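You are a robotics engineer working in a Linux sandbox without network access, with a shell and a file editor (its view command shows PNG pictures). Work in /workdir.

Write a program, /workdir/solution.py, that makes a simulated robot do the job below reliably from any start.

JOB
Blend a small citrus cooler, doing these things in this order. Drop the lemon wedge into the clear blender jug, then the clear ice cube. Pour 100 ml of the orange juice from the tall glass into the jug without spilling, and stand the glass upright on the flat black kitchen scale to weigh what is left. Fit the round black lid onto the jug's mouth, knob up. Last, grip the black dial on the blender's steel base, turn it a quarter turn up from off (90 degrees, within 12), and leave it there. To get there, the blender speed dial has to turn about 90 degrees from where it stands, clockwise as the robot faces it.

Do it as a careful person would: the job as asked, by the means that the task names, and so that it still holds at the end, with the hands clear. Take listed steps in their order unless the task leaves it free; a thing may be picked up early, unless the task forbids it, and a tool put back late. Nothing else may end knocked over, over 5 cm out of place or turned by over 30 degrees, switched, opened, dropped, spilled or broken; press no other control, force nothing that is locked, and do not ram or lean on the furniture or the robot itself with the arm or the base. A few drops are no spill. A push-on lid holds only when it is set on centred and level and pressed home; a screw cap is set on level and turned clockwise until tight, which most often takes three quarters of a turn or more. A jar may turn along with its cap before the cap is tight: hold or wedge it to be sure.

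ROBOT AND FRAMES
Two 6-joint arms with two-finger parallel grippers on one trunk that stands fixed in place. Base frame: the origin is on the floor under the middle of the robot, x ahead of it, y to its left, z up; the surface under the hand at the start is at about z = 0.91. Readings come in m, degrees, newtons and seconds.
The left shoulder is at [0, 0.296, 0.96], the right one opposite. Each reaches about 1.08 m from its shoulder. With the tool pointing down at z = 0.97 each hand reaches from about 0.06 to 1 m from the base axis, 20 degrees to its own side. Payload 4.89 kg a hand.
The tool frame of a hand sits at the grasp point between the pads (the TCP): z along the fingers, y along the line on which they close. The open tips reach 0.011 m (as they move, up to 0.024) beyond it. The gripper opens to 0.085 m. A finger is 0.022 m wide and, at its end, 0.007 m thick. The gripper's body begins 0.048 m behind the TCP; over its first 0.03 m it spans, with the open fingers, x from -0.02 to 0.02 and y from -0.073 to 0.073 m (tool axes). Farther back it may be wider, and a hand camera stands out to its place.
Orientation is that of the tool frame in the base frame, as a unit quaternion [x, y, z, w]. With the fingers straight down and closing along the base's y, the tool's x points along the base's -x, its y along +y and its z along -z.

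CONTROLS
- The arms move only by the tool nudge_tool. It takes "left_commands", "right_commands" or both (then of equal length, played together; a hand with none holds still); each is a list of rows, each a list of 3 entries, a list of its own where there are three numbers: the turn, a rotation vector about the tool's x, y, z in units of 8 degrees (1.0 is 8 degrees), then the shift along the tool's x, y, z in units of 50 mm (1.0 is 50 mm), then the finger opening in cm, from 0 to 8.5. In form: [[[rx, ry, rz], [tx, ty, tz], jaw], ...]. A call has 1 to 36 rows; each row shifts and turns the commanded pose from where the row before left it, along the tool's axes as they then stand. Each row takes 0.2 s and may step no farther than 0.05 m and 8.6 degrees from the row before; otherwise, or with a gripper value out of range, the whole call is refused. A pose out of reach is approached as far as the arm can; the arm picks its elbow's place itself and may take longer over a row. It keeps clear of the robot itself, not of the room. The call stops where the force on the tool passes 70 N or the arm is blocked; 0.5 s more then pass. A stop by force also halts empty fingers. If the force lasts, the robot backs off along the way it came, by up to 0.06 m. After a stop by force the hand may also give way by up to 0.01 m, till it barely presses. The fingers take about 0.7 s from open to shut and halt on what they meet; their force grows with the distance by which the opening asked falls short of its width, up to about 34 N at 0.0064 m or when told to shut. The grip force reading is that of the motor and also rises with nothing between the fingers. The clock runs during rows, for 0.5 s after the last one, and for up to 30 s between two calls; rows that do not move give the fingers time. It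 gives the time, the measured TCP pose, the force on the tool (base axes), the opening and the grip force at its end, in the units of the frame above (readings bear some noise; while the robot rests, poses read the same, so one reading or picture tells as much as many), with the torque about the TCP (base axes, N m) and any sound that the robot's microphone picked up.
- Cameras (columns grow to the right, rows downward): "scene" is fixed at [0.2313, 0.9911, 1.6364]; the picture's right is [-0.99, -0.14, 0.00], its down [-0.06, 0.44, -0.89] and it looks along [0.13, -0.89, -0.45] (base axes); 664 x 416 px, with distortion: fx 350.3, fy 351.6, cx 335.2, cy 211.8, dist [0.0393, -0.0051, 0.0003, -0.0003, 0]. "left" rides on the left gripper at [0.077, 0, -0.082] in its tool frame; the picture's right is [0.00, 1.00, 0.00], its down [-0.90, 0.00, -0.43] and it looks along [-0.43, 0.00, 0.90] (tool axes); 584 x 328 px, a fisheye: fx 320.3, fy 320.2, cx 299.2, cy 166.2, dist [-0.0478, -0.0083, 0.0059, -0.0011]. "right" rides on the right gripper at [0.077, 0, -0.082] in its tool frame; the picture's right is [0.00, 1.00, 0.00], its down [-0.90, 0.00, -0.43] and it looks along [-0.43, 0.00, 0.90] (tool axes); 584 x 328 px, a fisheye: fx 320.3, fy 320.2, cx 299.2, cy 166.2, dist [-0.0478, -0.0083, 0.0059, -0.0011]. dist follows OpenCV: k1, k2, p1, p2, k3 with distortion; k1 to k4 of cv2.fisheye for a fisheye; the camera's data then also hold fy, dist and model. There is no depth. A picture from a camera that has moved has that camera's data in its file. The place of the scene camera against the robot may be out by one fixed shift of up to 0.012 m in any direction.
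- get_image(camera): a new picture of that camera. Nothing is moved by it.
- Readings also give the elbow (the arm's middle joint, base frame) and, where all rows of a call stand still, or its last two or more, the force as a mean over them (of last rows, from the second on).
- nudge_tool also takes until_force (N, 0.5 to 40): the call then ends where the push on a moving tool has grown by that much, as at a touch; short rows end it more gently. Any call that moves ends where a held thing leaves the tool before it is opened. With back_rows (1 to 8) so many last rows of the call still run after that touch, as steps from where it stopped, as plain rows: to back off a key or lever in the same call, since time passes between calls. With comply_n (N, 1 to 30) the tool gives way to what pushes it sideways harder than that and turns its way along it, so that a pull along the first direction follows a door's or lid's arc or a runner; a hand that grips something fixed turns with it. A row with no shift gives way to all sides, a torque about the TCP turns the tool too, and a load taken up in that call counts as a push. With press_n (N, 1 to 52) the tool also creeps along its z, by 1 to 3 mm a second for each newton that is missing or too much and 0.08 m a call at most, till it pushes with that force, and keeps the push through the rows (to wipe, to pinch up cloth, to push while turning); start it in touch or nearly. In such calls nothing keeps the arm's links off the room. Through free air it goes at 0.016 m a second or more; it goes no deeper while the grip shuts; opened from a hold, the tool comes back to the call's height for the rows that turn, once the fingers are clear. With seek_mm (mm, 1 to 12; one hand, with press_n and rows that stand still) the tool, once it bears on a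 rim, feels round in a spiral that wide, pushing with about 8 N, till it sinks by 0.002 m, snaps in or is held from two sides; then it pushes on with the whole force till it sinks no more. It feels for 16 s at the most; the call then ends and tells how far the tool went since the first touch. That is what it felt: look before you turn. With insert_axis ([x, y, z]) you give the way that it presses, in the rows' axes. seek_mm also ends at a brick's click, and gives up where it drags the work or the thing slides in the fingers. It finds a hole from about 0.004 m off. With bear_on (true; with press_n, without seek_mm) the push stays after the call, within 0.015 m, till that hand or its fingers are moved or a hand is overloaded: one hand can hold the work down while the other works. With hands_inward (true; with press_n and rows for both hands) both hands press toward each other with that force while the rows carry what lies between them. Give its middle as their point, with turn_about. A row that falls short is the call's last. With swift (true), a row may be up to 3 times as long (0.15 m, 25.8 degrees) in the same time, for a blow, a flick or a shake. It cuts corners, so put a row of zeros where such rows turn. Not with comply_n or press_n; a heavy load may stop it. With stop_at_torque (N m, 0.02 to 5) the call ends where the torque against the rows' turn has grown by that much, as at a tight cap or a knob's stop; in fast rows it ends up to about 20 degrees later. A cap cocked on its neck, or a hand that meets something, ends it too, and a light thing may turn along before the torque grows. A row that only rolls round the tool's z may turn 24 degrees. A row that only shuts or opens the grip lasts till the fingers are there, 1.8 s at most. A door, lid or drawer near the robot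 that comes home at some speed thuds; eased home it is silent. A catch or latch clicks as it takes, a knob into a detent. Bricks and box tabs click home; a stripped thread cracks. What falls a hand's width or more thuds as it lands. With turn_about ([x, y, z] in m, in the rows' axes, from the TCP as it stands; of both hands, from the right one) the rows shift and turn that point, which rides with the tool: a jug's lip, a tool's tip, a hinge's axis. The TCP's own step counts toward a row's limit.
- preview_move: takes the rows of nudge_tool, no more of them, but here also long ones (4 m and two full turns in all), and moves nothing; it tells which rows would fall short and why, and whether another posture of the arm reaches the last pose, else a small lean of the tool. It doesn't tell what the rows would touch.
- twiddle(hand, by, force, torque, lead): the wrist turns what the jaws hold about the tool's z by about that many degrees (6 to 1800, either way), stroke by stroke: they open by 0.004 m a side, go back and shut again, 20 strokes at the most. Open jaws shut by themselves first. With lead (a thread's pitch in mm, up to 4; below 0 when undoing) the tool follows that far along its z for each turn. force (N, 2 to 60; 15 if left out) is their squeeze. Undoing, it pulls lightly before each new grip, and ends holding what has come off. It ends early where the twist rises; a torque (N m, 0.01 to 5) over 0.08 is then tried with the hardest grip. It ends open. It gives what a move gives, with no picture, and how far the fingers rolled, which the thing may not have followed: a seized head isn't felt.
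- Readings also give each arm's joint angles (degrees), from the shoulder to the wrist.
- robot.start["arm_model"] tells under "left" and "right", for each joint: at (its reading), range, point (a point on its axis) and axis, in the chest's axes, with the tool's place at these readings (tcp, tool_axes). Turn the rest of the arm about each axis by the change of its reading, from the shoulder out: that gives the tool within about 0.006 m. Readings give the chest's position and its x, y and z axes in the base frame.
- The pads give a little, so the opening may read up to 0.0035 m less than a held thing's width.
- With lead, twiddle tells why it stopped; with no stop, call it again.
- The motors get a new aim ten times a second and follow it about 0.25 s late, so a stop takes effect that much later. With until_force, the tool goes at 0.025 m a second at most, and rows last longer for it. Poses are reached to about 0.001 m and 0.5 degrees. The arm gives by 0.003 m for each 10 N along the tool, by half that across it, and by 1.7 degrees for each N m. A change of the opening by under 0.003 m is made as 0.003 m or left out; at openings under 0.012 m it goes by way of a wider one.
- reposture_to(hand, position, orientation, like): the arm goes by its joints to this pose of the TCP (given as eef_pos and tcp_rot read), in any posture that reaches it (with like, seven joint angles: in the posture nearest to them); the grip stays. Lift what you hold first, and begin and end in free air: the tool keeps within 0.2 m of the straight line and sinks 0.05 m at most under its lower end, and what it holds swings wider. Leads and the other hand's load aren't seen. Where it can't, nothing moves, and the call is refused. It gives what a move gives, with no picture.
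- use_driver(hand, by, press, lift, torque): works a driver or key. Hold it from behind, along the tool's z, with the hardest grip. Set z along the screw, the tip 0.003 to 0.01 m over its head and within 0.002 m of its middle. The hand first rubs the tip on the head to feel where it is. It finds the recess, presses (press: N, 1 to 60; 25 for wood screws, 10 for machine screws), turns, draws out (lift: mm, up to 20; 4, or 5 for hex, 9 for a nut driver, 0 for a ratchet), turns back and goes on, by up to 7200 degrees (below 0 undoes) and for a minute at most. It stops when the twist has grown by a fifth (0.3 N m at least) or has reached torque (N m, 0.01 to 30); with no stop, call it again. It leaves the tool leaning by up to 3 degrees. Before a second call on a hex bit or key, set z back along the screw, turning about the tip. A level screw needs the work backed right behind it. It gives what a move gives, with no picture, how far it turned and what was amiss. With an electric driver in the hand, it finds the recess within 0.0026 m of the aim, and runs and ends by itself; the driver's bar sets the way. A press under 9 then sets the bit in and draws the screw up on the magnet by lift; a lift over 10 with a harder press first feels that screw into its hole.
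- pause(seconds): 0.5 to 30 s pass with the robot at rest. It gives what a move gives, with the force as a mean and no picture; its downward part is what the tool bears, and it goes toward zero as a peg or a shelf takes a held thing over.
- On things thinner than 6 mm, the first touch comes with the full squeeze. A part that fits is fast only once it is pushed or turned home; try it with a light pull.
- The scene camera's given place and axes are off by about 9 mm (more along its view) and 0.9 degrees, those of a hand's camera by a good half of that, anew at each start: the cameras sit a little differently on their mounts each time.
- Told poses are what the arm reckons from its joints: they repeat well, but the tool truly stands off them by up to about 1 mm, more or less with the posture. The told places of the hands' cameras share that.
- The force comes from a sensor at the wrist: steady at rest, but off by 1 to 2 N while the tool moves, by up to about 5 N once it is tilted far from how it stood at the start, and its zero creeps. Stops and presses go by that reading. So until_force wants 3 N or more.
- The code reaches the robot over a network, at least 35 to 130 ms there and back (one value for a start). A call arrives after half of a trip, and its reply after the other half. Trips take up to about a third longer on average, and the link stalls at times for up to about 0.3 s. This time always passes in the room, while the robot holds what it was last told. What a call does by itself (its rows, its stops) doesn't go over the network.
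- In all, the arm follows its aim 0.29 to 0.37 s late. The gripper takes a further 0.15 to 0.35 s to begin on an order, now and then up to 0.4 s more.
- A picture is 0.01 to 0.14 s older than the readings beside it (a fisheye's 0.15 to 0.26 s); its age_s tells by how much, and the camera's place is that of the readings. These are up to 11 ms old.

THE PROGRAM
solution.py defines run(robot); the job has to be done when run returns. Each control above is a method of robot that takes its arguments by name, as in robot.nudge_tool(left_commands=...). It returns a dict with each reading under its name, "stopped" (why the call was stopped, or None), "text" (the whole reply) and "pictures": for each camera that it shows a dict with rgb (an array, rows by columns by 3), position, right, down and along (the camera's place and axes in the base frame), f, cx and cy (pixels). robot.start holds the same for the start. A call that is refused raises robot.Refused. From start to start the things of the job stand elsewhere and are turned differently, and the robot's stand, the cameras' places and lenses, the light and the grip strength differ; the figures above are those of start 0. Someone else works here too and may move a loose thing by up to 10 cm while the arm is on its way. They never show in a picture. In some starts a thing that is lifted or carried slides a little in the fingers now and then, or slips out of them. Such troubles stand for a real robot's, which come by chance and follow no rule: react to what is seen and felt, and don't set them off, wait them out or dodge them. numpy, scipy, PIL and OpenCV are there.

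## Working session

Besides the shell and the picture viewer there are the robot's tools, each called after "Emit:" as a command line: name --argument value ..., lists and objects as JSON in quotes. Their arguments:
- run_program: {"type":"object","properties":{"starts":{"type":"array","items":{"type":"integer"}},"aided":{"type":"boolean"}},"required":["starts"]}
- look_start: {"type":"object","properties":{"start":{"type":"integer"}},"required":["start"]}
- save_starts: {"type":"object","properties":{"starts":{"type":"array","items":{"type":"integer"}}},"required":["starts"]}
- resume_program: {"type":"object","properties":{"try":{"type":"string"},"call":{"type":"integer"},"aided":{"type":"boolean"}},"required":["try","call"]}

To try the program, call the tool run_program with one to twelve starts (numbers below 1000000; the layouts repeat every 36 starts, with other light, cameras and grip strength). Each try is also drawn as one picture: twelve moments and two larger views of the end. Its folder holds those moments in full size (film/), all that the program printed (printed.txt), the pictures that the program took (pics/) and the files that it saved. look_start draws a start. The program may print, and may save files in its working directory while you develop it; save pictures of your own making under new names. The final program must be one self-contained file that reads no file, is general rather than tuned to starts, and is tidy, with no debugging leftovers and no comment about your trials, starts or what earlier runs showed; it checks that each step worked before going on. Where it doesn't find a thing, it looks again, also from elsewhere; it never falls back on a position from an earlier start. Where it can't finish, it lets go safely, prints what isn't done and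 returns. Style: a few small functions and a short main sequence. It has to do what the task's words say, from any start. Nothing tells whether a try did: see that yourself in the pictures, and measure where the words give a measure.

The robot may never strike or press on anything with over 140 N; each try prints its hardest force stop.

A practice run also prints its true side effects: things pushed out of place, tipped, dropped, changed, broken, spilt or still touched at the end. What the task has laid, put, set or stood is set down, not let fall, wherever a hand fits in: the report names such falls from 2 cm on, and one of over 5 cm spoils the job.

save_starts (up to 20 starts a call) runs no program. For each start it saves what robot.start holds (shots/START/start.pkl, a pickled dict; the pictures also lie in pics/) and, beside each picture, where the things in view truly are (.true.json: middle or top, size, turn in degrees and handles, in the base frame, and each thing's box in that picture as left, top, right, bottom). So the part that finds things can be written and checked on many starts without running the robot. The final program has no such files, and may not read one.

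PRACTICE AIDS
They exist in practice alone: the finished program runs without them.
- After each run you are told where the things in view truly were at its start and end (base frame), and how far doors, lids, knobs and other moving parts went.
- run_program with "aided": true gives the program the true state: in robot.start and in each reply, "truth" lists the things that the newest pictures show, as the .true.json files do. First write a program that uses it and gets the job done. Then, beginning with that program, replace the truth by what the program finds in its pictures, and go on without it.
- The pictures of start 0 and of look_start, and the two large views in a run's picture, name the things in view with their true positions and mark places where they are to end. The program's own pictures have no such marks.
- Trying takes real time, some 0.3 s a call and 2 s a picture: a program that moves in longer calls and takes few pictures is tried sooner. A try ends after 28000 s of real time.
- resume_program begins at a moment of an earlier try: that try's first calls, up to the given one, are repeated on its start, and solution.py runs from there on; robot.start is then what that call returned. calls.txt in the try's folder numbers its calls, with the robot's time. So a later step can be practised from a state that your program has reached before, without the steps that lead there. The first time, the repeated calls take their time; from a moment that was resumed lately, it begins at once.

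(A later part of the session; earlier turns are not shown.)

View /workdir/dev/m0.png

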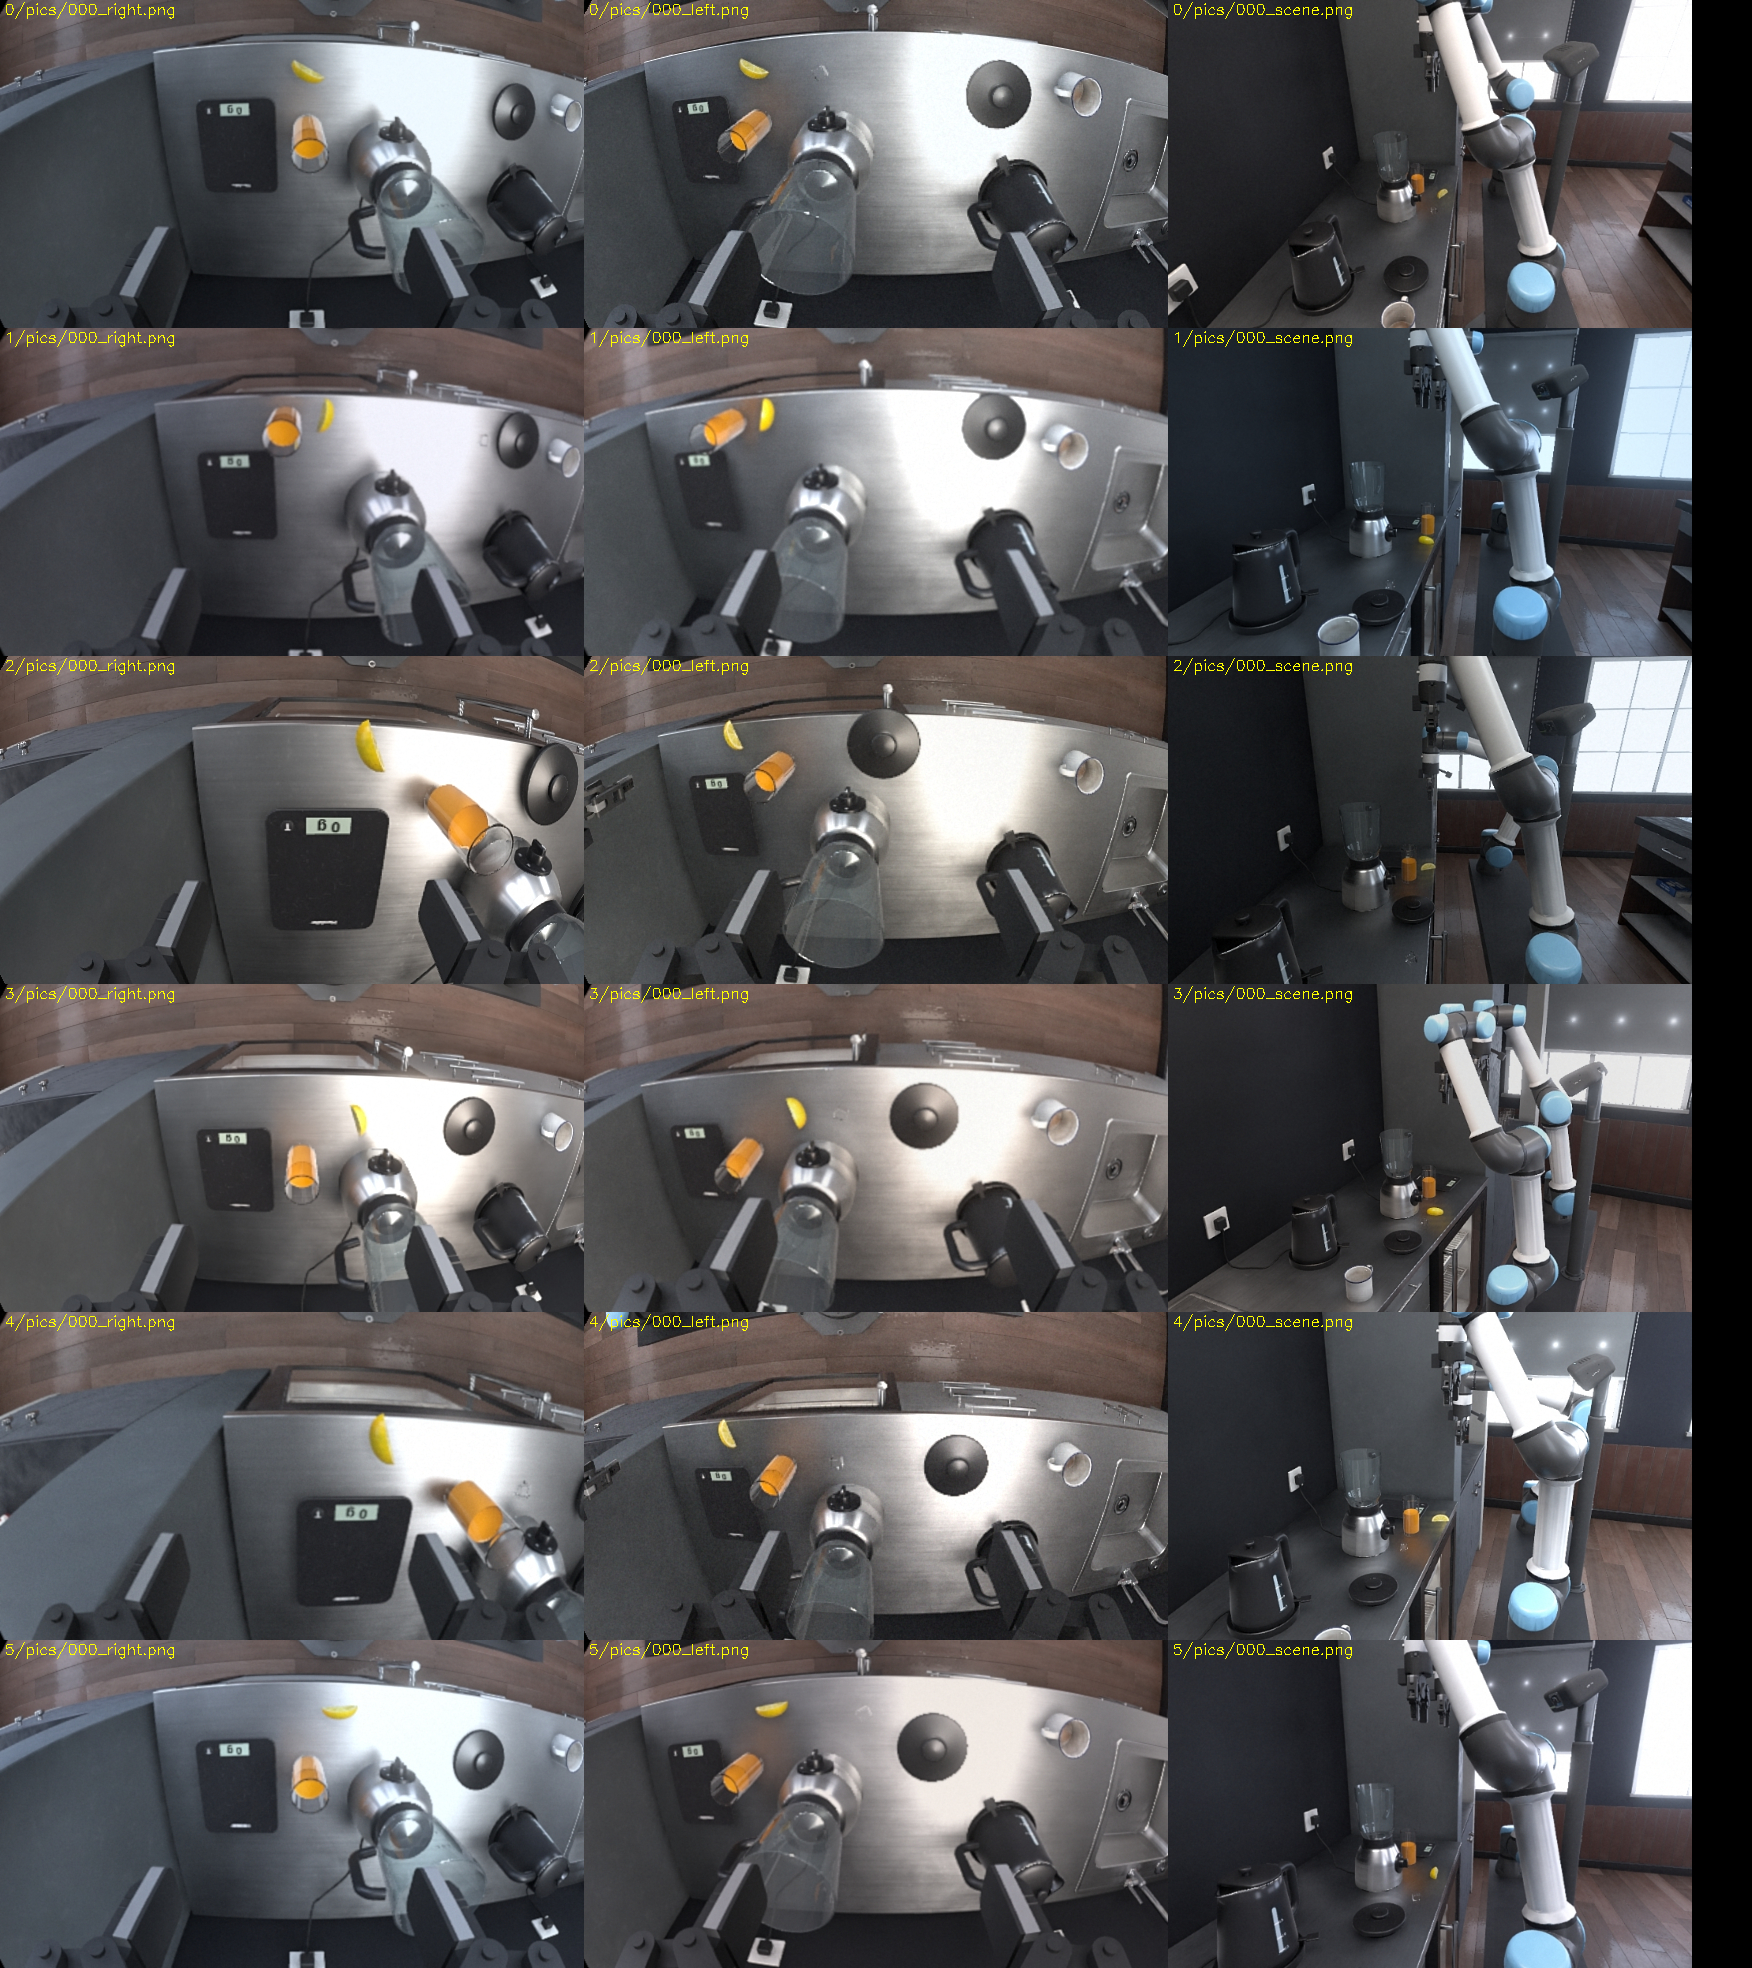

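```bash
cd /workdir; cat > dev/tab2.py <<'E'
import json,pickle,glob,numpy as np
def truth(s):
    T={}
    for c in ['scene','left','right']:
        for t in json.load(open(f'shots/{s}/pics/000_{c}.true.json'))['things']:
            T.setdefault(t['name'],t)
    return T
if __name__=='__main__':
  for s in range(36):
    T=truth(s)
    st=pickle.load(open(f'shots/{s}/start.pkl','rb'))
    g=lambda n,k='centre':T[n][k][:2] if n in T else None
    d=T.get('blender speed dial')
    b=np.array([T['blender jug']['handles'][0][0],d['centre'][1]]) if d else None
    rel=lambda n:(np.round(np.array(g(n))-b,3).tolist() if n in T else None)
    print(s,'bl',b,T['blender jug']['yaw'],'lem',rel('lemon wedge'),'ice',rel('ice cube'),'gl',rel('tall glass'),'lid',rel('blender lid'),'pan',np.round(np.array(g('kitchen scale pan','top'))-b,3) if 'kitchen scale pan' in T else None,'Rz',st['right_eef_pos'][2],st['left_eef_pos'][2], [n for n in T if n not in ('lemon wedge','ice cube','tall glass','blender lid','kitchen scale pan','blender jug','blender speed dial','kitchen scale tare button','kitchen scale','blender','blender drive')])
E
python3 dev/tab2.py
```

```text
0 bl [0.55 0.02] -90.0 lem [-0.178, -0.173] ice [-0.162, -0.023] gl [-0.06, -0.17] lid [-0.124, 0.342] pan [-0.004 -0.32 ] Rz 1.4758 1.4747 []
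1 bl [0.6  0.02] -90.0 lem [-0.198, -0.13] ice [-0.165, 0.244] gl [-0.191, -0.211] lid [-0.174, 0.356] pan [-0.004 -0.32 ] Rz 1.4758 1.4756 []
2 bl [0.6  0.07] -90.0 lem [-0.212, -0.268] ice [-0.199, 0.285] gl [-0.14, -0.151] lid [-0.182, 0.069] pan [-0.004 -0.32 ] Rz 1.2296 1.4756 []
3 bl [0.65 0.02] -90.0 lem [-0.147, -0.046] ice [-0.146, 0.052] gl [-0.06, -0.17] lid [-0.141, 0.227] pan [-0.004 -0.32 ] Rz 1.4754 1.4754 []
4 bl [0.65 0.12] -90.0 lem [-0.208, -0.29] ice [-0.137, -0.021] gl [-0.126, -0.148] lid [-0.13, 0.244] pan [-0.004 -0.32 ] Rz 1.2297 1.4755 []
5 bl [0.55 0.02] -90.0 lem [-0.182, -0.106] ice [-0.165, 0.09] gl [-0.06, -0.17] lid [-0.096, 0.229] pan [-0.004 -0.32 ] Rz 1.4752 1.4755 []
6 bl [0.6  0.02] -90.0 lem [-0.158, -0.09] ice [-0.099, 0.269] gl [-0.024, -0.176] lid [-0.12, 0.13] pan [-0.004 -0.32 ] Rz 1.4757 1.4753 []
7 bl [0.6  0.07] -90.0 lem [-0.215, -0.088] ice [-0.119, -0.095] gl [-0.197, -0.215] lid [-0.1, 0.217] pan [-0.004 -0.32 ] Rz 1.4755 1.4761 []
8 bl [0.55 0.07] -90.0 lem [-0.21, -0.082] ice [-0.013, 0.133] gl [-0.09, -0.178] lid [-0.167, 0.2] pan [-0.004 -0.32 ] Rz 1.2294 1.4756 []
9 bl [0.6  0.02] -90.0 lem [0.021, -0.158] ice [-0.176, 0.187] gl [-0.142, -0.073] lid [-0.129, 0.337] pan [-0.004 -0.32 ] Rz 1.4755 1.4757 []
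10 bl [0.65 0.07] -90.0 lem [-0.158, -0.037] ice [-0.225, -0.052] gl [-0.203, -0.215] lid [-0.168, 0.221] pan [-0.004 -0.32 ] Rz 1.4757 1.4759 []
11 bl [0.6  0.12] -90.0 lem [-0.18, -0.161] ice [-0.001, 0.184] gl [-0.016, -0.179] lid [-0.12, 0.13] pan [-0.004 -0.32 ] Rz 1.2299 1.4762 []
12 bl [0.55 0.07] -90.0 lem [-0.204, -0.173] ice [-0.166, -0.013] gl [-0.078, -0.18] lid [-0.117, 0.311] pan [-0.004 -0.32 ] Rz 1.4749 1.476 []
13 bl [0.55 0.12] -90.0 lem [0.054, -0.135] ice [0.001, 0.195] gl [-0.06, -0.17] lid [-0.177, 0.236] pan [-0.004 -0.32 ] Rz 1.4758 1.4763 []
14 bl [0.65 0.07] -90.0 lem [-0.191, -0.217] ice [-0.123, 0.074] gl [-0.068, -0.186] lid [-0.135, 0.298] pan [-0.004 -0.32 ] Rz 1.2297 1.4759 []
15 bl [0.6  0.07] -90.0 lem [-0.202, -0.004] ice [-0.131, -0.091] gl [-0.144, -0.174] lid [-0.054, 0.181] pan [-0.004 -0.32 ] Rz 1.4755 1.4756 []
16 bl [0.6  0.07] -90.0 lem [-0.18, -0.285] ice [-0.172, 0.012] gl [-0.06, -0.17] lid [-0.173, 0.188] pan [-0.004 -0.32 ] Rz 1.4757 1.4752 []
17 bl [0.55 0.07] -90.0 lem [-0.137, -0.126] ice [-0.21, 0.015] gl [-0.06, -0.17] lid [-0.104, 0.227] pan [-0.004 -0.32 ] Rz 1.4757 1.476 []
18 bl [0.6  0.02] -90.0 lem [-0.139, -0.108] ice [-0.224, 0.08] gl [-0.06, -0.17] lid [-0.142, 0.244] pan [-0.004 -0.32 ] Rz 1.4753 1.2297 ['kettle lid', 'kettle switch', 'kettle', 'enamel mug', 'kettle base']
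19 bl [0.6  0.07] -90.0 lem [-0.164, -0.036] ice [0.024, 0.113] gl [-0.031, -0.176] lid [-0.115, 0.257] pan [-0.004 -0.32 ] Rz 1.23 1.4758 []
20 bl [0.6  0.12] -90.0 lem [-0.144, -0.122] ice [-0.161, 0.244] gl [-0.06, -0.17] lid [-0.12, 0.13] pan [-0.004 -0.32 ] Rz 1.2296 1.476 []
21 bl [0.65 0.12] -90.0 lem [-0.201, -0.154] ice [-0.17, -0.067] gl [-0.019, -0.183] lid [-0.112, 0.238] pan [-0.004 -0.32 ] Rz 1.2297 1.4757 []
22 bl [0.6  0.02] -90.0 lem [-0.148, -0.155] ice [-0.204, 0.231] gl [-0.039, -0.17] lid [-0.093, 0.173] pan [-0.004 -0.32 ] Rz 1.4756 1.4756 []
23 bl [0.65 0.07] -90.0 lem [-0.162, -0.078] ice [-0.146, -0.15] gl [-0.042, -0.177] lid [-0.134, 0.203] pan [-0.004 -0.32 ] Rz 1.2298 1.4761 []
24 bl [0.55 0.02] -90.0 lem [-0.165, -0.271] ice [-0.2, 0.238] gl [-0.06, -0.17] lid [-0.08, 0.224] pan [-0.004 -0.32 ] Rz 1.2292 1.476 ['blender cord', 'blender plug']
25 bl [0.6  0.07] -90.0 lem [-0.217, -0.073] ice [-0.226, 0.048] gl [-0.044, -0.178] lid [-0.096, 0.264] pan [-0.004 -0.32 ] Rz 1.4756 1.476 []
26 bl [0.65 0.12] -90.0 lem [-0.159, -0.113] ice [-0.183, -0.18] gl [-0.058, -0.182] lid [-0.096, 0.216] pan [-0.004 -0.32 ] Rz 1.4752 1.476 []
27 bl [0.6  0.07] -90.0 lem [-0.194, -0.063] ice [-0.114, -0.069] gl [-0.144, -0.155] lid [-0.142, 0.25] pan [-0.004 -0.32 ] Rz 1.2305 1.4757 []
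28 bl [0.6  0.07] -90.0 lem [-0.208, -0.279] ice [-0.206, -0.156] gl [-0.06, -0.17] lid [-0.16, 0.352] pan [-0.004 -0.32 ] Rz 1.4754 1.4756 []
29 bl [0.6  0.07] -90.0 lem [-0.193, -0.247] ice [-0.124, -0.015] gl [-0.06, -0.17] lid [-0.15, 0.287] pan [-0.004 -0.32 ] Rz 1.4755 1.4757 []
30 bl [0.6  0.07] -90.0 lem [-0.198, -0.273] ice [-0.219, -0.155] gl [-0.134, -0.07] lid [-0.091, 0.192] pan [-0.004 -0.32 ] Rz 1.4754 1.4755 []
31 bl [0.65 0.07] -90.0 lem [-0.231, -0.358] ice [-0.227, -0.127] gl [-0.151, -0.135] lid [-0.099, 0.316] pan [-0.004 -0.32 ] Rz 1.2288 1.4757 []
32 bl [0.6  0.07] -90.0 lem [-0.181, -0.053] ice [-0.141, 0.271] gl [-0.016, -0.183] lid [-0.023, 0.185] pan [-0.004 -0.32 ] Rz 1.2295 1.4753 []
33 bl [0.55 0.07] -90.0 lem [-0.175, -0.026] ice [-0.166, -0.139] gl [-0.192, -0.219] lid [-0.157, 0.23] pan [-0.004 -0.32 ] Rz 1.2297 1.4759 []
34 bl [0.55 0.07] -90.0 lem [-0.203, -0.051] ice [-0.13, -0.03] gl [-0.027, -0.184] lid [-0.096, 0.255] pan [-0.004 -0.32 ] Rz 1.4758 1.4757 []
35 bl [0.55 0.02] -90.0 lem [-0.186, -0.041] ice [-0.207, -0.1] gl [-0.031, -0.18] lid [-0.153, 0.287] pan [-0.004 -0.32 ] Rz 1.2294 1.4756 ['blender cord', 'blender plug']
```

View /workdir/dev/m3.png

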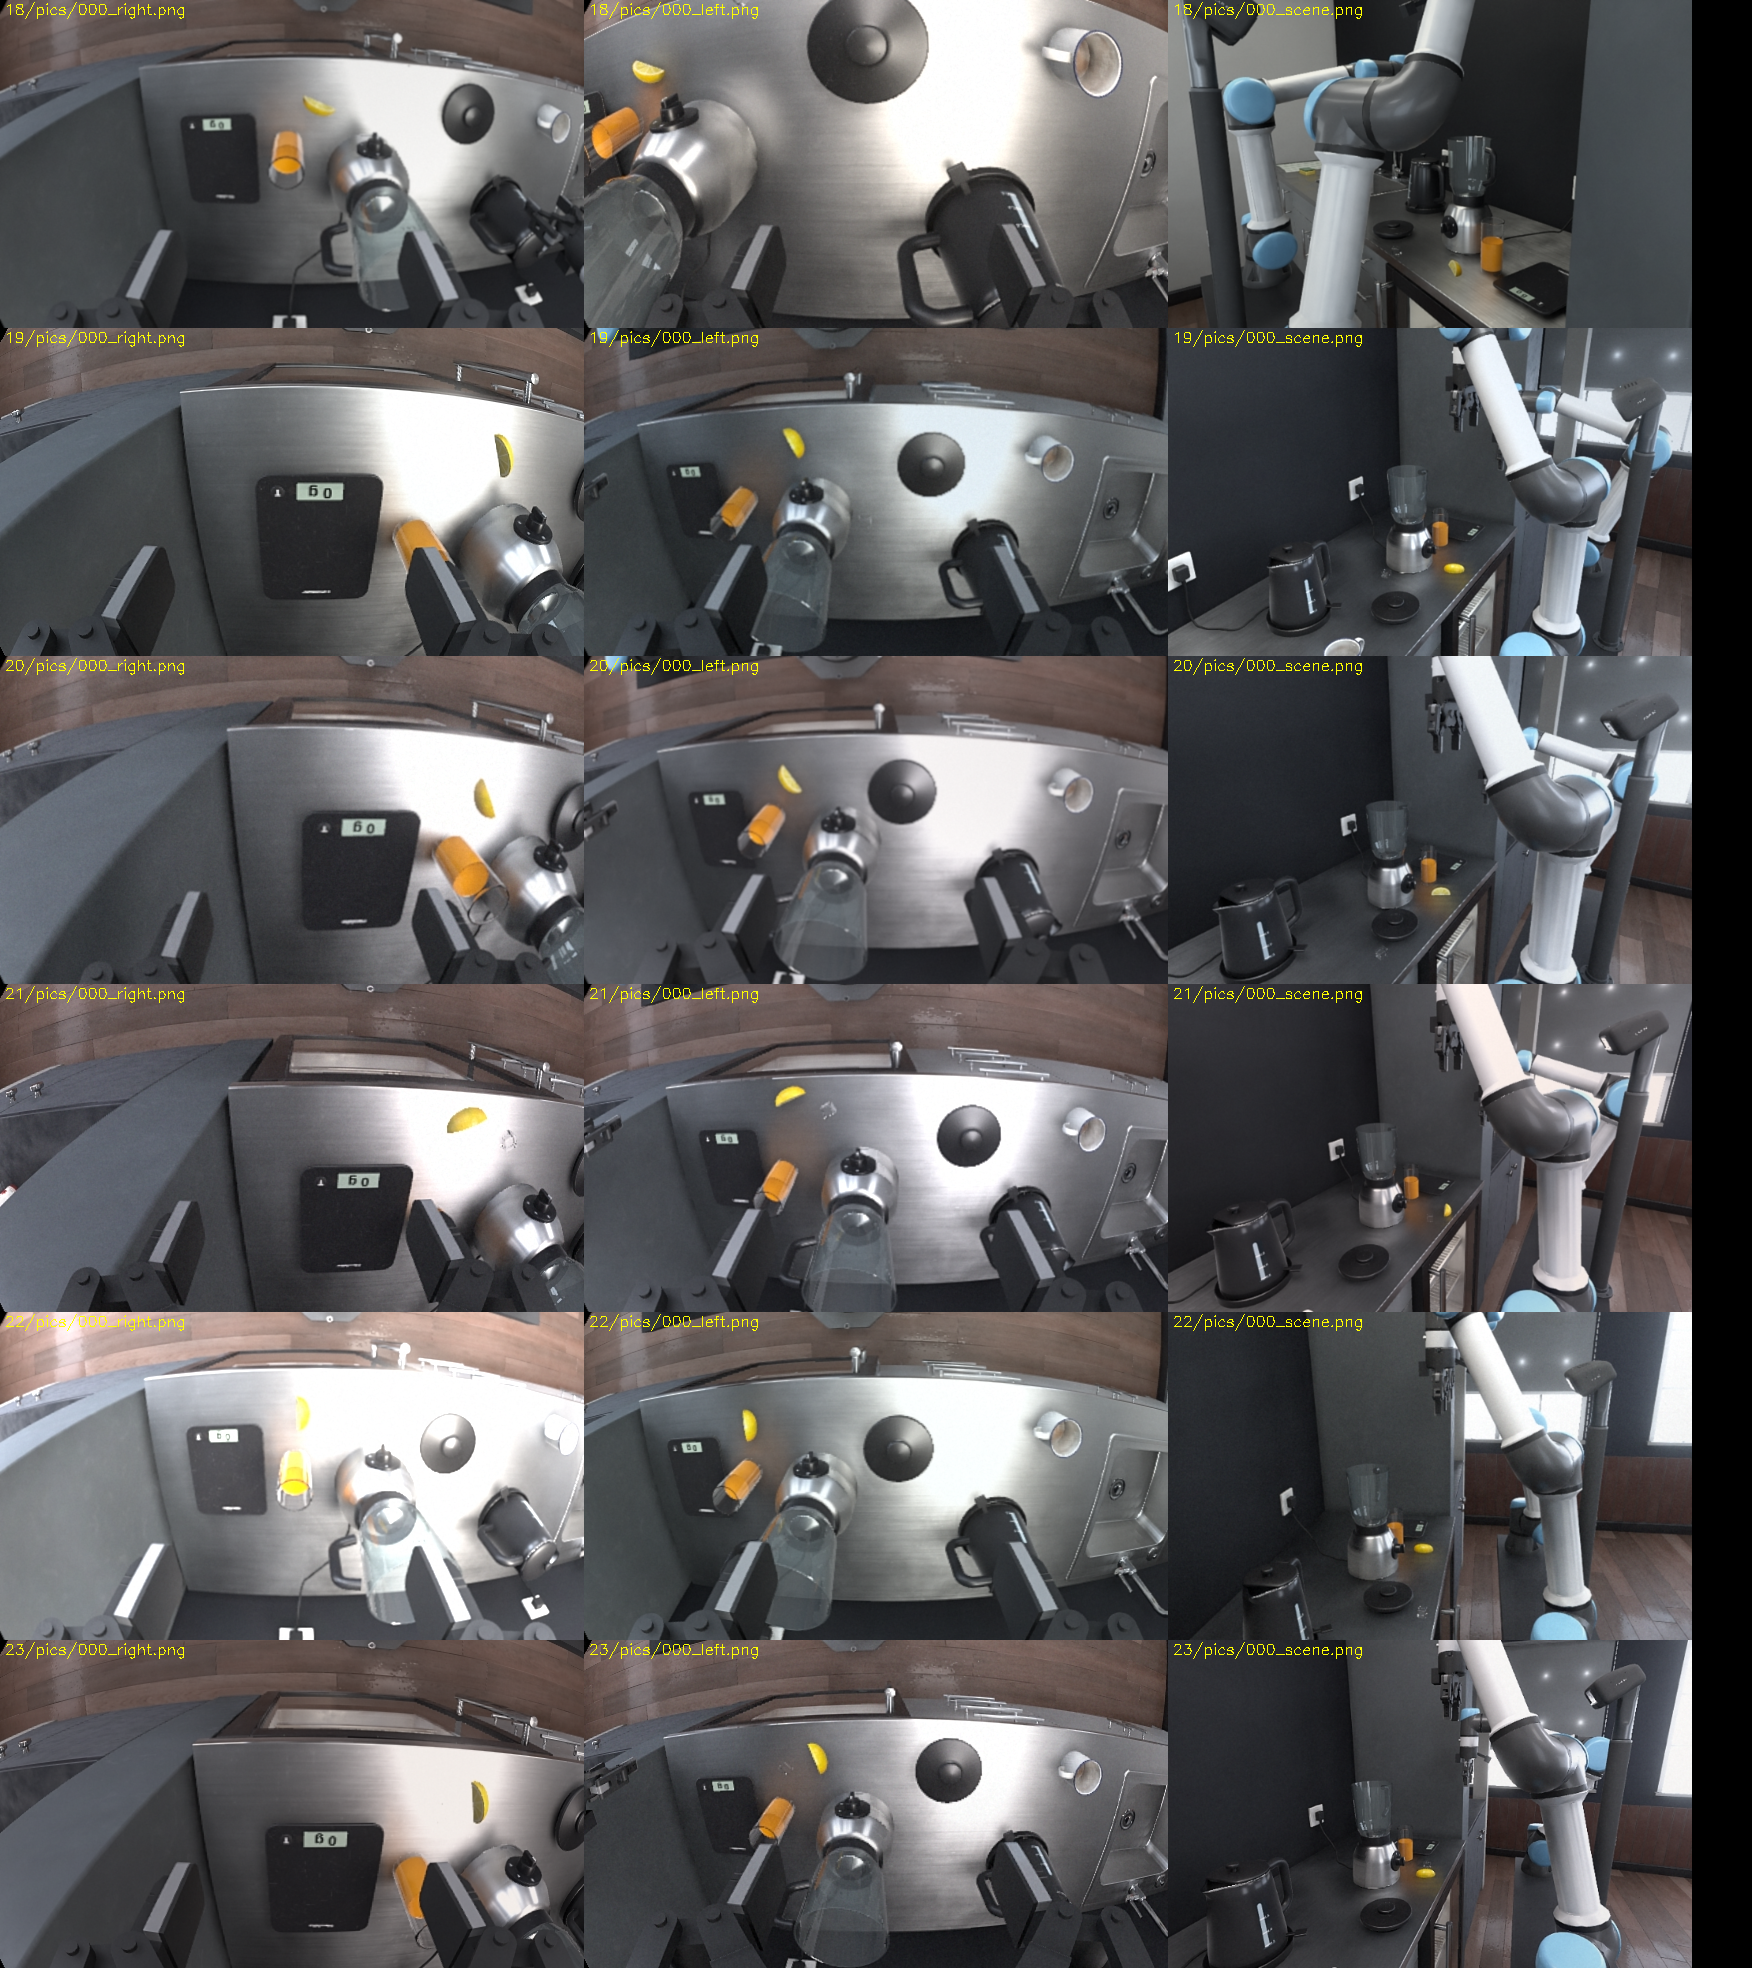

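Emit:
look_start --start 9

```text
t: 0.0
left_eef_pos: [0.3495, 0.1679, 1.4757]
left_tcp_rot: [0.001, 1.0, 0.0, 0.001]
left_wrist_force: [0.0, 0.0, 0.0]
left_ft_torque: [0.0, 0.0, 0.0]
left_finger_gap: 0.0853
left_grasp_force: 0.0
left_joint angles: [20.6, 8.0, 0.0, 22.8, 30.8, 90.1, 20.6]
left_elbow: [0.1131, 0.3931, 1.3809]
right_eef_pos: [0.3643, -0.1339, 1.4755]
right_tcp_rot: [0.001, 1.0, 0.0, 0.0]
right_wrist_force: [0.0, 0.0, 0.0]
right_ft_torque: [0.0, 0.0, 0.0]
right_finger_gap: 0.0853
right_grasp_force: 0.0
right_joint angles: [24.5, 16.1, 0.0, 11.0, 27.1, 90.0, 24.6]
right_elbow: [0.1642, -0.3651, 1.3679]
chest position: [-0.0001, 0.0001, 0.9599]
chest axes: [[1.0, -0.0002, 0.0], [0.0002, 1.0, 0.0], [0.0, 0.0, 1.0]]
pictures: runs/003_start9/pics/000_scene.png, runs/003_start9/pics/000_right.png, runs/003_start9/pics/000_left.png
```

```bash
cd /workdir; cat > dev/kin.py <<'E'
import pickle,numpy as np
from scipy.spatial.transform import Rotation as Rot
from scipy.optimize import least_squares
S=pickle.load(open('/workdir/shots/0/start.pkl','rb'))
AM=S['arm_model']; CH=np.array(S['chest position'])
def fk(hand,q,AM=AM):
    m=AM[hand]; R=np.eye(3); t=np.zeros(3); pts=[]
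    for i in range(7):
        p=np.array(m['point'][i]); a=np.array(m['axis'][i])
        pts.append(R@p+t+CH)
        if i==2: continue
        r=Rot.from_rotvec(a/np.linalg.norm(a)*np.radians(q[i]-m['at'][i])).as_matrix()
        t=t+R@(p-r@p); R=R@r
    return R@np.array(m['tcp'])+t+CH, R@np.array(m['tool_axes']).T, np.array(pts)
def ik(hand,p,R,q0):
    idx=[0,1,3,4,5,6]
    def f(x):
        q=np.zeros(7);q[idx]=x
        a,b,_=fk(hand,q)
        return np.r_[(a-p)*5,Rot.from_matrix(b@R.T).as_rotvec()]
    r=least_squares(f,np.array(q0,float)[idx],method='lm')
    q=np.zeros(7);q[idx]=r.x
    return q,np.linalg.norm(r.fun)
def allik(hand,p,R,n=60):
    rng=np.random.default_rng(0); rg=np.array(AM[hand]['range']); out=[]
    for k in range(n):
        q,e=ik(hand,p,R,rng.uniform(rg[:,0],rg[:,1]))
        if e>1e-4: continue
        mid=rg.mean(1); q=(q-mid+180)%360-180+mid; q[2]=0
        if np.any(q<rg[:,0]-1e-6) or np.any(q>rg[:,1]+1e-6): continue
        if not any(np.abs(q-o).max()<1 for o in out): out.append(q)
    return out
def ori(yaw,pitch,roll):
    "fingers along heading yaw, pitched down by pitch; roll 0 = camera on top/far side"
    y,p=np.radians([yaw,pitch])
    z=np.array([np.cos(y)*np.cos(p),np.sin(y)*np.cos(p),-np.sin(p)])
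    x=np.array([np.cos(y)*np.sin(p),np.sin(y)*np.sin(p),np.cos(p)])
    return np.c_[x,np.cross(z,x),z]@Rot.from_euler('z',roll,degrees=True).as_matrix()
if __name__=='__main__':
    np.set_printoptions(precision=2,suppress=True,linewidth=200)
    for name,hand,p,o in [('glass','right',[.49,-.15,1.0],(0,0,0)),('glass','right',[.49,-.15,1.0],(0,30,0)),('glass','right',[.36,-.15,1.0],(0,0,0)),('glass','right',[.36,-.15,1.0],(0,30,0)),('glass','right',[.36,-.15,1.0],(30,30,0)),('scale','right',[.546,-.3,1.02],(0,30,0)),('scale','left',[.546,-.3,1.02],(-30,30,0)),('pour','right',[.55,-.1,1.3],(0,0,-75)),('dial','right',[.457,.02,.995],(0,3,0)),('dial','left',[.457,.02,.995],(0,3,0))]:
        print(name,hand,p,o)
        for q in allik(hand,np.array(p),ori(*o)):
            print('   ',q,'elbow',fk(hand,q)[2][3],'w1',fk(hand,q)[2][4],'w2',fk(hand,q)[2][5])
E
python3 dev/kin.py
```

```text
glass right [0.49, -0.15, 1.0] (0, 0, 0)
    [  31.13    4.08    0.    132.35   46.43 -121.13    0.  ] elbow [ 0.08 -0.4   1.38] w1 [ 0.31 -0.26  1.1 ] w2 [ 0.25 -0.15  1.1 ]
glass right [0.49, -0.15, 1.0] (0, 30, 0)
    [  28.18   10.02    0.    140.5   207.3   114.14 -165.01] elbow [ 0.12 -0.38  1.38] w1 [ 0.29 -0.29  1.04] w2 [ 0.23 -0.18  1.04]
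    [  28.18    3.78    0.    113.47   -5.97 -114.13   14.99] elbow [ 0.08 -0.4   1.38] w1 [ 0.39 -0.24  1.2 ] w2 [ 0.33 -0.12  1.2 ]
glass right [0.36, -0.15, 1.0] (0, 0, 0)
    [  48.87   -3.86    0.    140.31   46.45 -138.87    0.  ] elbow [ 0.04 -0.44  1.38] w1 [ 0.21 -0.23  1.1 ] w2 [ 0.12 -0.15  1.1 ]
glass right [0.36, -0.15, 1.0] (0, 30, 0)
    [  43.43   -4.37    0.    122.45  -10.4  -126.53   25.33] elbow [ 0.03 -0.44  1.38] w1 [ 0.28 -0.2   1.2 ] w2 [ 0.2  -0.11  1.2 ]
    [  43.43   -0.27    0.    151.12  202.37  126.54 -154.67] elbow [ 0.05 -0.42  1.39] w1 [ 0.19 -0.29  1.04] w2 [ 0.11 -0.19  1.04]
glass right [0.36, -0.15, 1.0] (30, 30, 0)
    [ 13.12 -21.91   0.   134.05  -8.97 -75.43  -8.63] elbow [-0.1  -0.45  1.35] w1 [ 0.26 -0.37  1.21] w2 [ 0.23 -0.24  1.21]
    [ 13.12 -13.1    0.   162.86 208.65  75.43 171.37] elbow [-0.04 -0.44  1.37] w1 [ 0.16 -0.39  1.04] w2 [ 0.13 -0.27  1.04]
scale right [0.546, -0.3, 1.02] (0, 30, 0)
    [ -2.93  -5.39   0.   118.78  -6.64 -87.46  -1.47] elbow [ 0.02 -0.41  1.38] w1 [ 0.38 -0.43  1.23] w2 [ 0.39 -0.3   1.23]
scale left [0.546, -0.3, 1.02] (-30, 30, 0)
    [-105.06  -87.21    0.     34.53  256.51   52.3    26.51] elbow [0.18 0.01 0.98] w1 [ 0.26 -0.29  1.22] w2 [ 0.38 -0.26  1.22]
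    [  52.42   43.27    0.     79.67  180.96  109.28 -168.35] elbow [0.23 0.18 1.27] w1 [ 0.43 -0.08  1.06] w2 [ 0.33 -0.15  1.06]
    [  52.41   51.81    0.     37.74  -32.43 -109.27   11.65] elbow [0.26 0.15 1.22] w1 [ 0.5  -0.16  1.23] w2 [ 0.4  -0.24  1.23]
pour right [0.55, -0.1, 1.3] (0, 0, -75)
    [  32.91   -1.31    0.     89.11   -2.2  -122.91  -75.  ] elbow [ 0.05 -0.42  1.38] w1 [ 0.38 -0.21  1.4 ] w2 [ 0.31 -0.1   1.4 ]
    [ 32.91   4.81   0.   113.12 207.93 122.91 105.  ] elbow [ 0.09 -0.39  1.38] w1 [ 0.38 -0.21  1.2 ] w2 [ 0.31 -0.1   1.2 ]
dial right [0.457, 0.02, 0.995] (0, 3, 0)
    [  53.88   21.13    0.    108.35   34.4  -143.77    4.1 ] elbow [ 0.14 -0.29  1.36] w1 [ 0.32 -0.05  1.11] w2 [0.22 0.03 1.11]
dial left [0.457, 0.02, 0.995] (0, 3, 0)
    [  50.57   16.72    0.    114.8    36.81 -140.47    3.64] elbow [0.13 0.32 1.37] w1 [0.32 0.09 1.11] w2 [0.22 0.01 1.11]
```

```bash
cd /workdir; cat > dev/base.py <<'E'
import numpy as np, cv2, time
from scipy.spatial.transform import Rotation as Rot
np.set_printoptions(precision=4,suppress=True,linewidth=200)
def ori(yaw,pitch,roll=0):
    y,p=np.radians([yaw,pitch])
    z=np.array([np.cos(y)*np.cos(p),np.sin(y)*np.cos(p),-np.sin(p)])
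    x=np.array([np.cos(y)*np.sin(p),np.sin(y)*np.sin(p),np.cos(p)])
    return np.c_[x,np.cross(z,x),z]@Rot.from_euler('z',roll,degrees=True).as_matrix()
class Bot:
    def __init__(s,robot):
        s.r=robot; s.last=robot.start; s.jaw={h:min(8.5,100*s.last[h+'_finger_gap']) for h in('left','right')}
        s.T={}; s.note(s.last)
    def note(s,rep):
        if 'left_eef_pos' in rep: s.last=rep
        tr=rep.get('truth')
        if tr:
            for t in (tr['things'] if isinstance(tr,dict) else tr): s.T[t['name']]=t
        return rep
    def pose(s,h):
        return np.array(s.last[h+'_eef_pos']),Rot.from_quat(s.last[h+'_tcp_rot']).as_matrix()
    def rows(s,h,wps,step=0.04,turn=7.5):
        p,R=s.pose(h); out=[]
        for p1,R1 in wps:
            p1=np.array(p1,float); R1=R if R1 is None else R1
            rv=Rot.from_matrix(R.T@R1).as_rotvec()
            n=int(max(1,np.ceil(np.linalg.norm(p1-p)/step),np.ceil(np.degrees(np.linalg.norm(rv))/turn)))
            d=(p1-p)/n
            for k in range(n):
                out.append([(np.degrees(rv)/n/8).tolist(),(R.T@d/0.05).tolist(),s.jaw[h]])
                R=R@Rot.from_rotvec(rv/n).as_matrix()
            p=p1
        return out
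    def play(s,h,rows,**kw):
        for i in range(0,len(rows),36):
            rep=s.note(s.r.nudge_tool(**{h+'_commands':rows[i:i+36]},**kw))
            if rep['stopped']: print('STOP',rep['stopped']); break
        return rep
    def go(s,h,p,R=None,step=0.04,turn=7.5,**kw):
        return s.play(h,s.rows(h,[(p,R)],step,turn),**kw)
    def grip(s,h,cm,n=1):
        s.jaw[h]=cm
        return s.play(h,[[[0,0,0],[0,0,0],cm]]*n)
    def pic(s,c):
        rep=s.r.get_image(camera=c); s.note(rep); return rep['pictures'][c]
E
cat > dev/e1.py <<'E'
def run(robot):
    b=Bot(robot)
    print(robot.start.keys()); print(type(robot.start['truth']), str(robot.start['truth'])[:300])
    d=np.array(b.T['blender speed dial']['centre']); B=d[:2]+[0.093,0]
    rep=b.go('right',[0.25,-0.3,1.4],ori(0,90,180))
    print(rep.keys()); print(rep['text'][:1500]); print(rep['pictures'].keys() if rep.get('pictures') else None)
    rep=robot.get_image(camera='left'); print(rep.keys()); print(rep['text'][:600])
    ice=np.array(b.T['ice cube']['centre'])
    for dx,h,pitch,yaw in [(-0.05,0.3,90,0),(-0.05,0.2,90,0),(-0.03,0.12,90,0),(0,0.06,90,0),(0,0.06,90,60),(0,0.06,90,-60),(-0.08,0.15,70,0),(-0.1,0.1,55,0)]:
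        p=ice+[dx,0,h]
        rep=b.go('left',p,ori(yaw,pitch,180))
        print(p,b.pose('left')[0],rep['left_joint angles'],rep['left_wrist_force'],rep['t'])
        b.pic('left')
    rep=robot.pause(seconds=2); print(rep['text'])
    rep=robot.preview_move(left_commands=[[[0,0,0],[0,0,-20],8.5]]); print(rep)
E
cat dev/base.py dev/e1.py > solution.py
```

```text
(no output)
```

Emit:
run_program --starts '[5]' --aided true

```text
start 5: the program ran to its end; ended at 21 s after 20 calls; force stops 0; side effects: none; picture: runs/004_start5/film.png
truly, at the start (base frame, m): lemon wedge middle [0.368, -0.086, 0.918]; blender jug middle [0.55, -0.005, 1.163], turned -90.0 degrees; ice cube middle [0.385, 0.11, 0.922], turned -62.0 degrees; tall glass middle [0.49, -0.15, 0.985], turned -90.0 degrees; kitchen scale pan top [0.546, -0.3, 0.928], turned -90.0 degrees; blender lid middle [0.454, 0.249, 0.929], turned 107.0 degrees; blender speed dial middle [0.457, 0.02, 0.995], turned to 0.0 degrees (shut 0.0, open 120.0)
truly, at the end (base frame, m): lemon wedge middle [0.368, -0.086, 0.918]; blender jug middle [0.55, -0.005, 1.163], turned -90.0 degrees; ice cube middle [0.385, 0.11, 0.922], turned -62.0 degrees; tall glass middle [0.49, -0.15, 0.985], turned -90.0 degrees; kitchen scale pan top [0.546, -0.3, 0.928], turned -90.0 degrees; blender lid middle [0.454, 0.249, 0.929], turned 107.0 degrees; blender speed dial middle [0.457, 0.02, 0.995], turned to 0.0 degrees (shut 0.0, open 120.0); blender drive middle [0.55, 0.02, 1.056], turned to 0.0 degrees (shut 0.0, open 180.0); blender middle [0.55, 0.02, 0.985], turned -90.0 degrees; kettle switch middle [0.571, 0.383, 0.948], turned to 0.0 degrees (shut 0.0, open 14.0)
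truly, parts that move: blender speed dial turns from 0 (shut) to 120 (open) degrees: 0 at the start, 0 to 0 on the way, 0 at the end; blender drive turns from 0 (shut) to 180 (open) degrees: 0 at the start, 0 to 0 on the way, 0 at the end; kettle switch turns from 0 (shut) to 14 (open) degrees: 0 at the start, 0 to 0 on the way, 0 at the end; top sink unit drawer slides from 0 (shut) to 475 (open) mm: 0 at the start, 0 to 0 on the way, 0 at the end
1.04, 1.51]
left_ft_torque: [0.15, -0.07, 0.05]
left_finger_gap: 0.0852
left_grasp_force: 0.0
left_joint angles: [50.0, -20.2, 0.0, 137.5, 141.7, 116.1, 44.4]
left_elbow: [-0.0399, 0.5279, 1.359]
right_eef_pos: [0.2505, -0.3001, 1.4002]
right_tcp_rot: [0.001, 1.0, 0.0, -0.001]
right_wrist_force: [0.1, -0.6, 0.9]
right_mean force: [0.08, -0.81, 0.85]
right_ft_torque: [0.1, -0.02, 0.02]
right_finger_gap: 0.0852
right_grasp_force: 0.0
right_joint angles: [-4.3, -24.5, 0.0, 65.6, 41.0, 90.1, -4.3]
right_elbow: [-0.115, -0.4, 1.347]
chest position: [0.0002, -0.0002, 0.9601]
chest axes: [[1.0, 0.0, 0.0], [0.0, 1.0, 0.0], [0.0, 0.0, 1.0]]
{'stopped': None, 'text': "left hand would fall short: row 1 (row 1: the arm would meet the robot's body; short by 0.731 m and 0.0 degrees; no clear posture reaches the last pose from here)", 'left hand would fall short': "row 1 (row 1: the arm would meet the robot's body; short by 0.731 m and 0.0 degrees; no clear posture reaches the last pose from here)", 'truth': [{'name': 'lemon wedge', 'centre': [0.368, -0.086, 0.918], 'corners': [[0.375, -0.115, 0.911], [0.369, -0.055, 0.911], [0.354, -0.052, 0.911], [0.361, -0.122, 0.911]], 'top_z': 0.935}, {'name': 'blender jug', 'centre': [0.55, -0.005, 1.163], 'size': [0.19, 0.136, 0.205], 'yaw': -90.0, 'tilt': 0, 'foot_top_z': [1.06, 1.265], 'handles': [[0.55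, -0.088, 1.187]]}, {'name': 'ice cube', 'centre': [0.385, 0.11, 0.922], 'size': [0.025, 0.025, 0.025], 'yaw': -62.0, 'tilt': 0, 'foot_top_z': [0.91, 0.935]}, {'name': 'tall glass', 'centre': [0.49, -0.15, 0.985], 'size': [0.064, 0.062, 0.15], 'yaw': -90.0, 'tilt': 0, 'foot_top_z': [0.91, 1.06]}, {'name': 'kitchen scale pan', 'top': [0.546, -0.3, 0.928], 'size': [0.146, 0.14], 'yaw': -90.0}, {'name': 'blender lid', 'centre': [0.454, 0.249, 0.929], 'size': [0.148, 0.144, 0.039], 'yaw': 107.0, 'tilt': 0, 'foot_top_z': [0.91, 0.949], 'handles': [[0.454, 0.249, 0.943]]}, {'name': 'blender speed dial', 'centre': [0.457, 0.02, 0.995], 'handles': [[0.458, 0.02, 0.995]], 'moves': 'turns', 'axis': [1.0, 0.0, -0.06], 'pivot': [0.469, 0.02, 0.994], 'now': 0.0, 'shut_open': [0.0, 120.0]}, {'name': 'blender', 'centre': [0.55, 0.02, 0.985], 'size': [0.17, 0.17, 0.15], 'yaw': -90.0, 'tilt': 0, 'foot_top_z': [0.91, 1.06]}, {'name': 'kettle switch', 'centre': [0.571, 0.383, 0.948], 'handles': [[0.567, 0.38, 0.952]], 'moves': 'turns', 'axis': [0.5, -0.87, 0.0], 'pivot': [0.605, 0.402, 0.948], 'now': 0.0, 'shut_open': [0.0, 14.0]}], 'pictures': {}}
```

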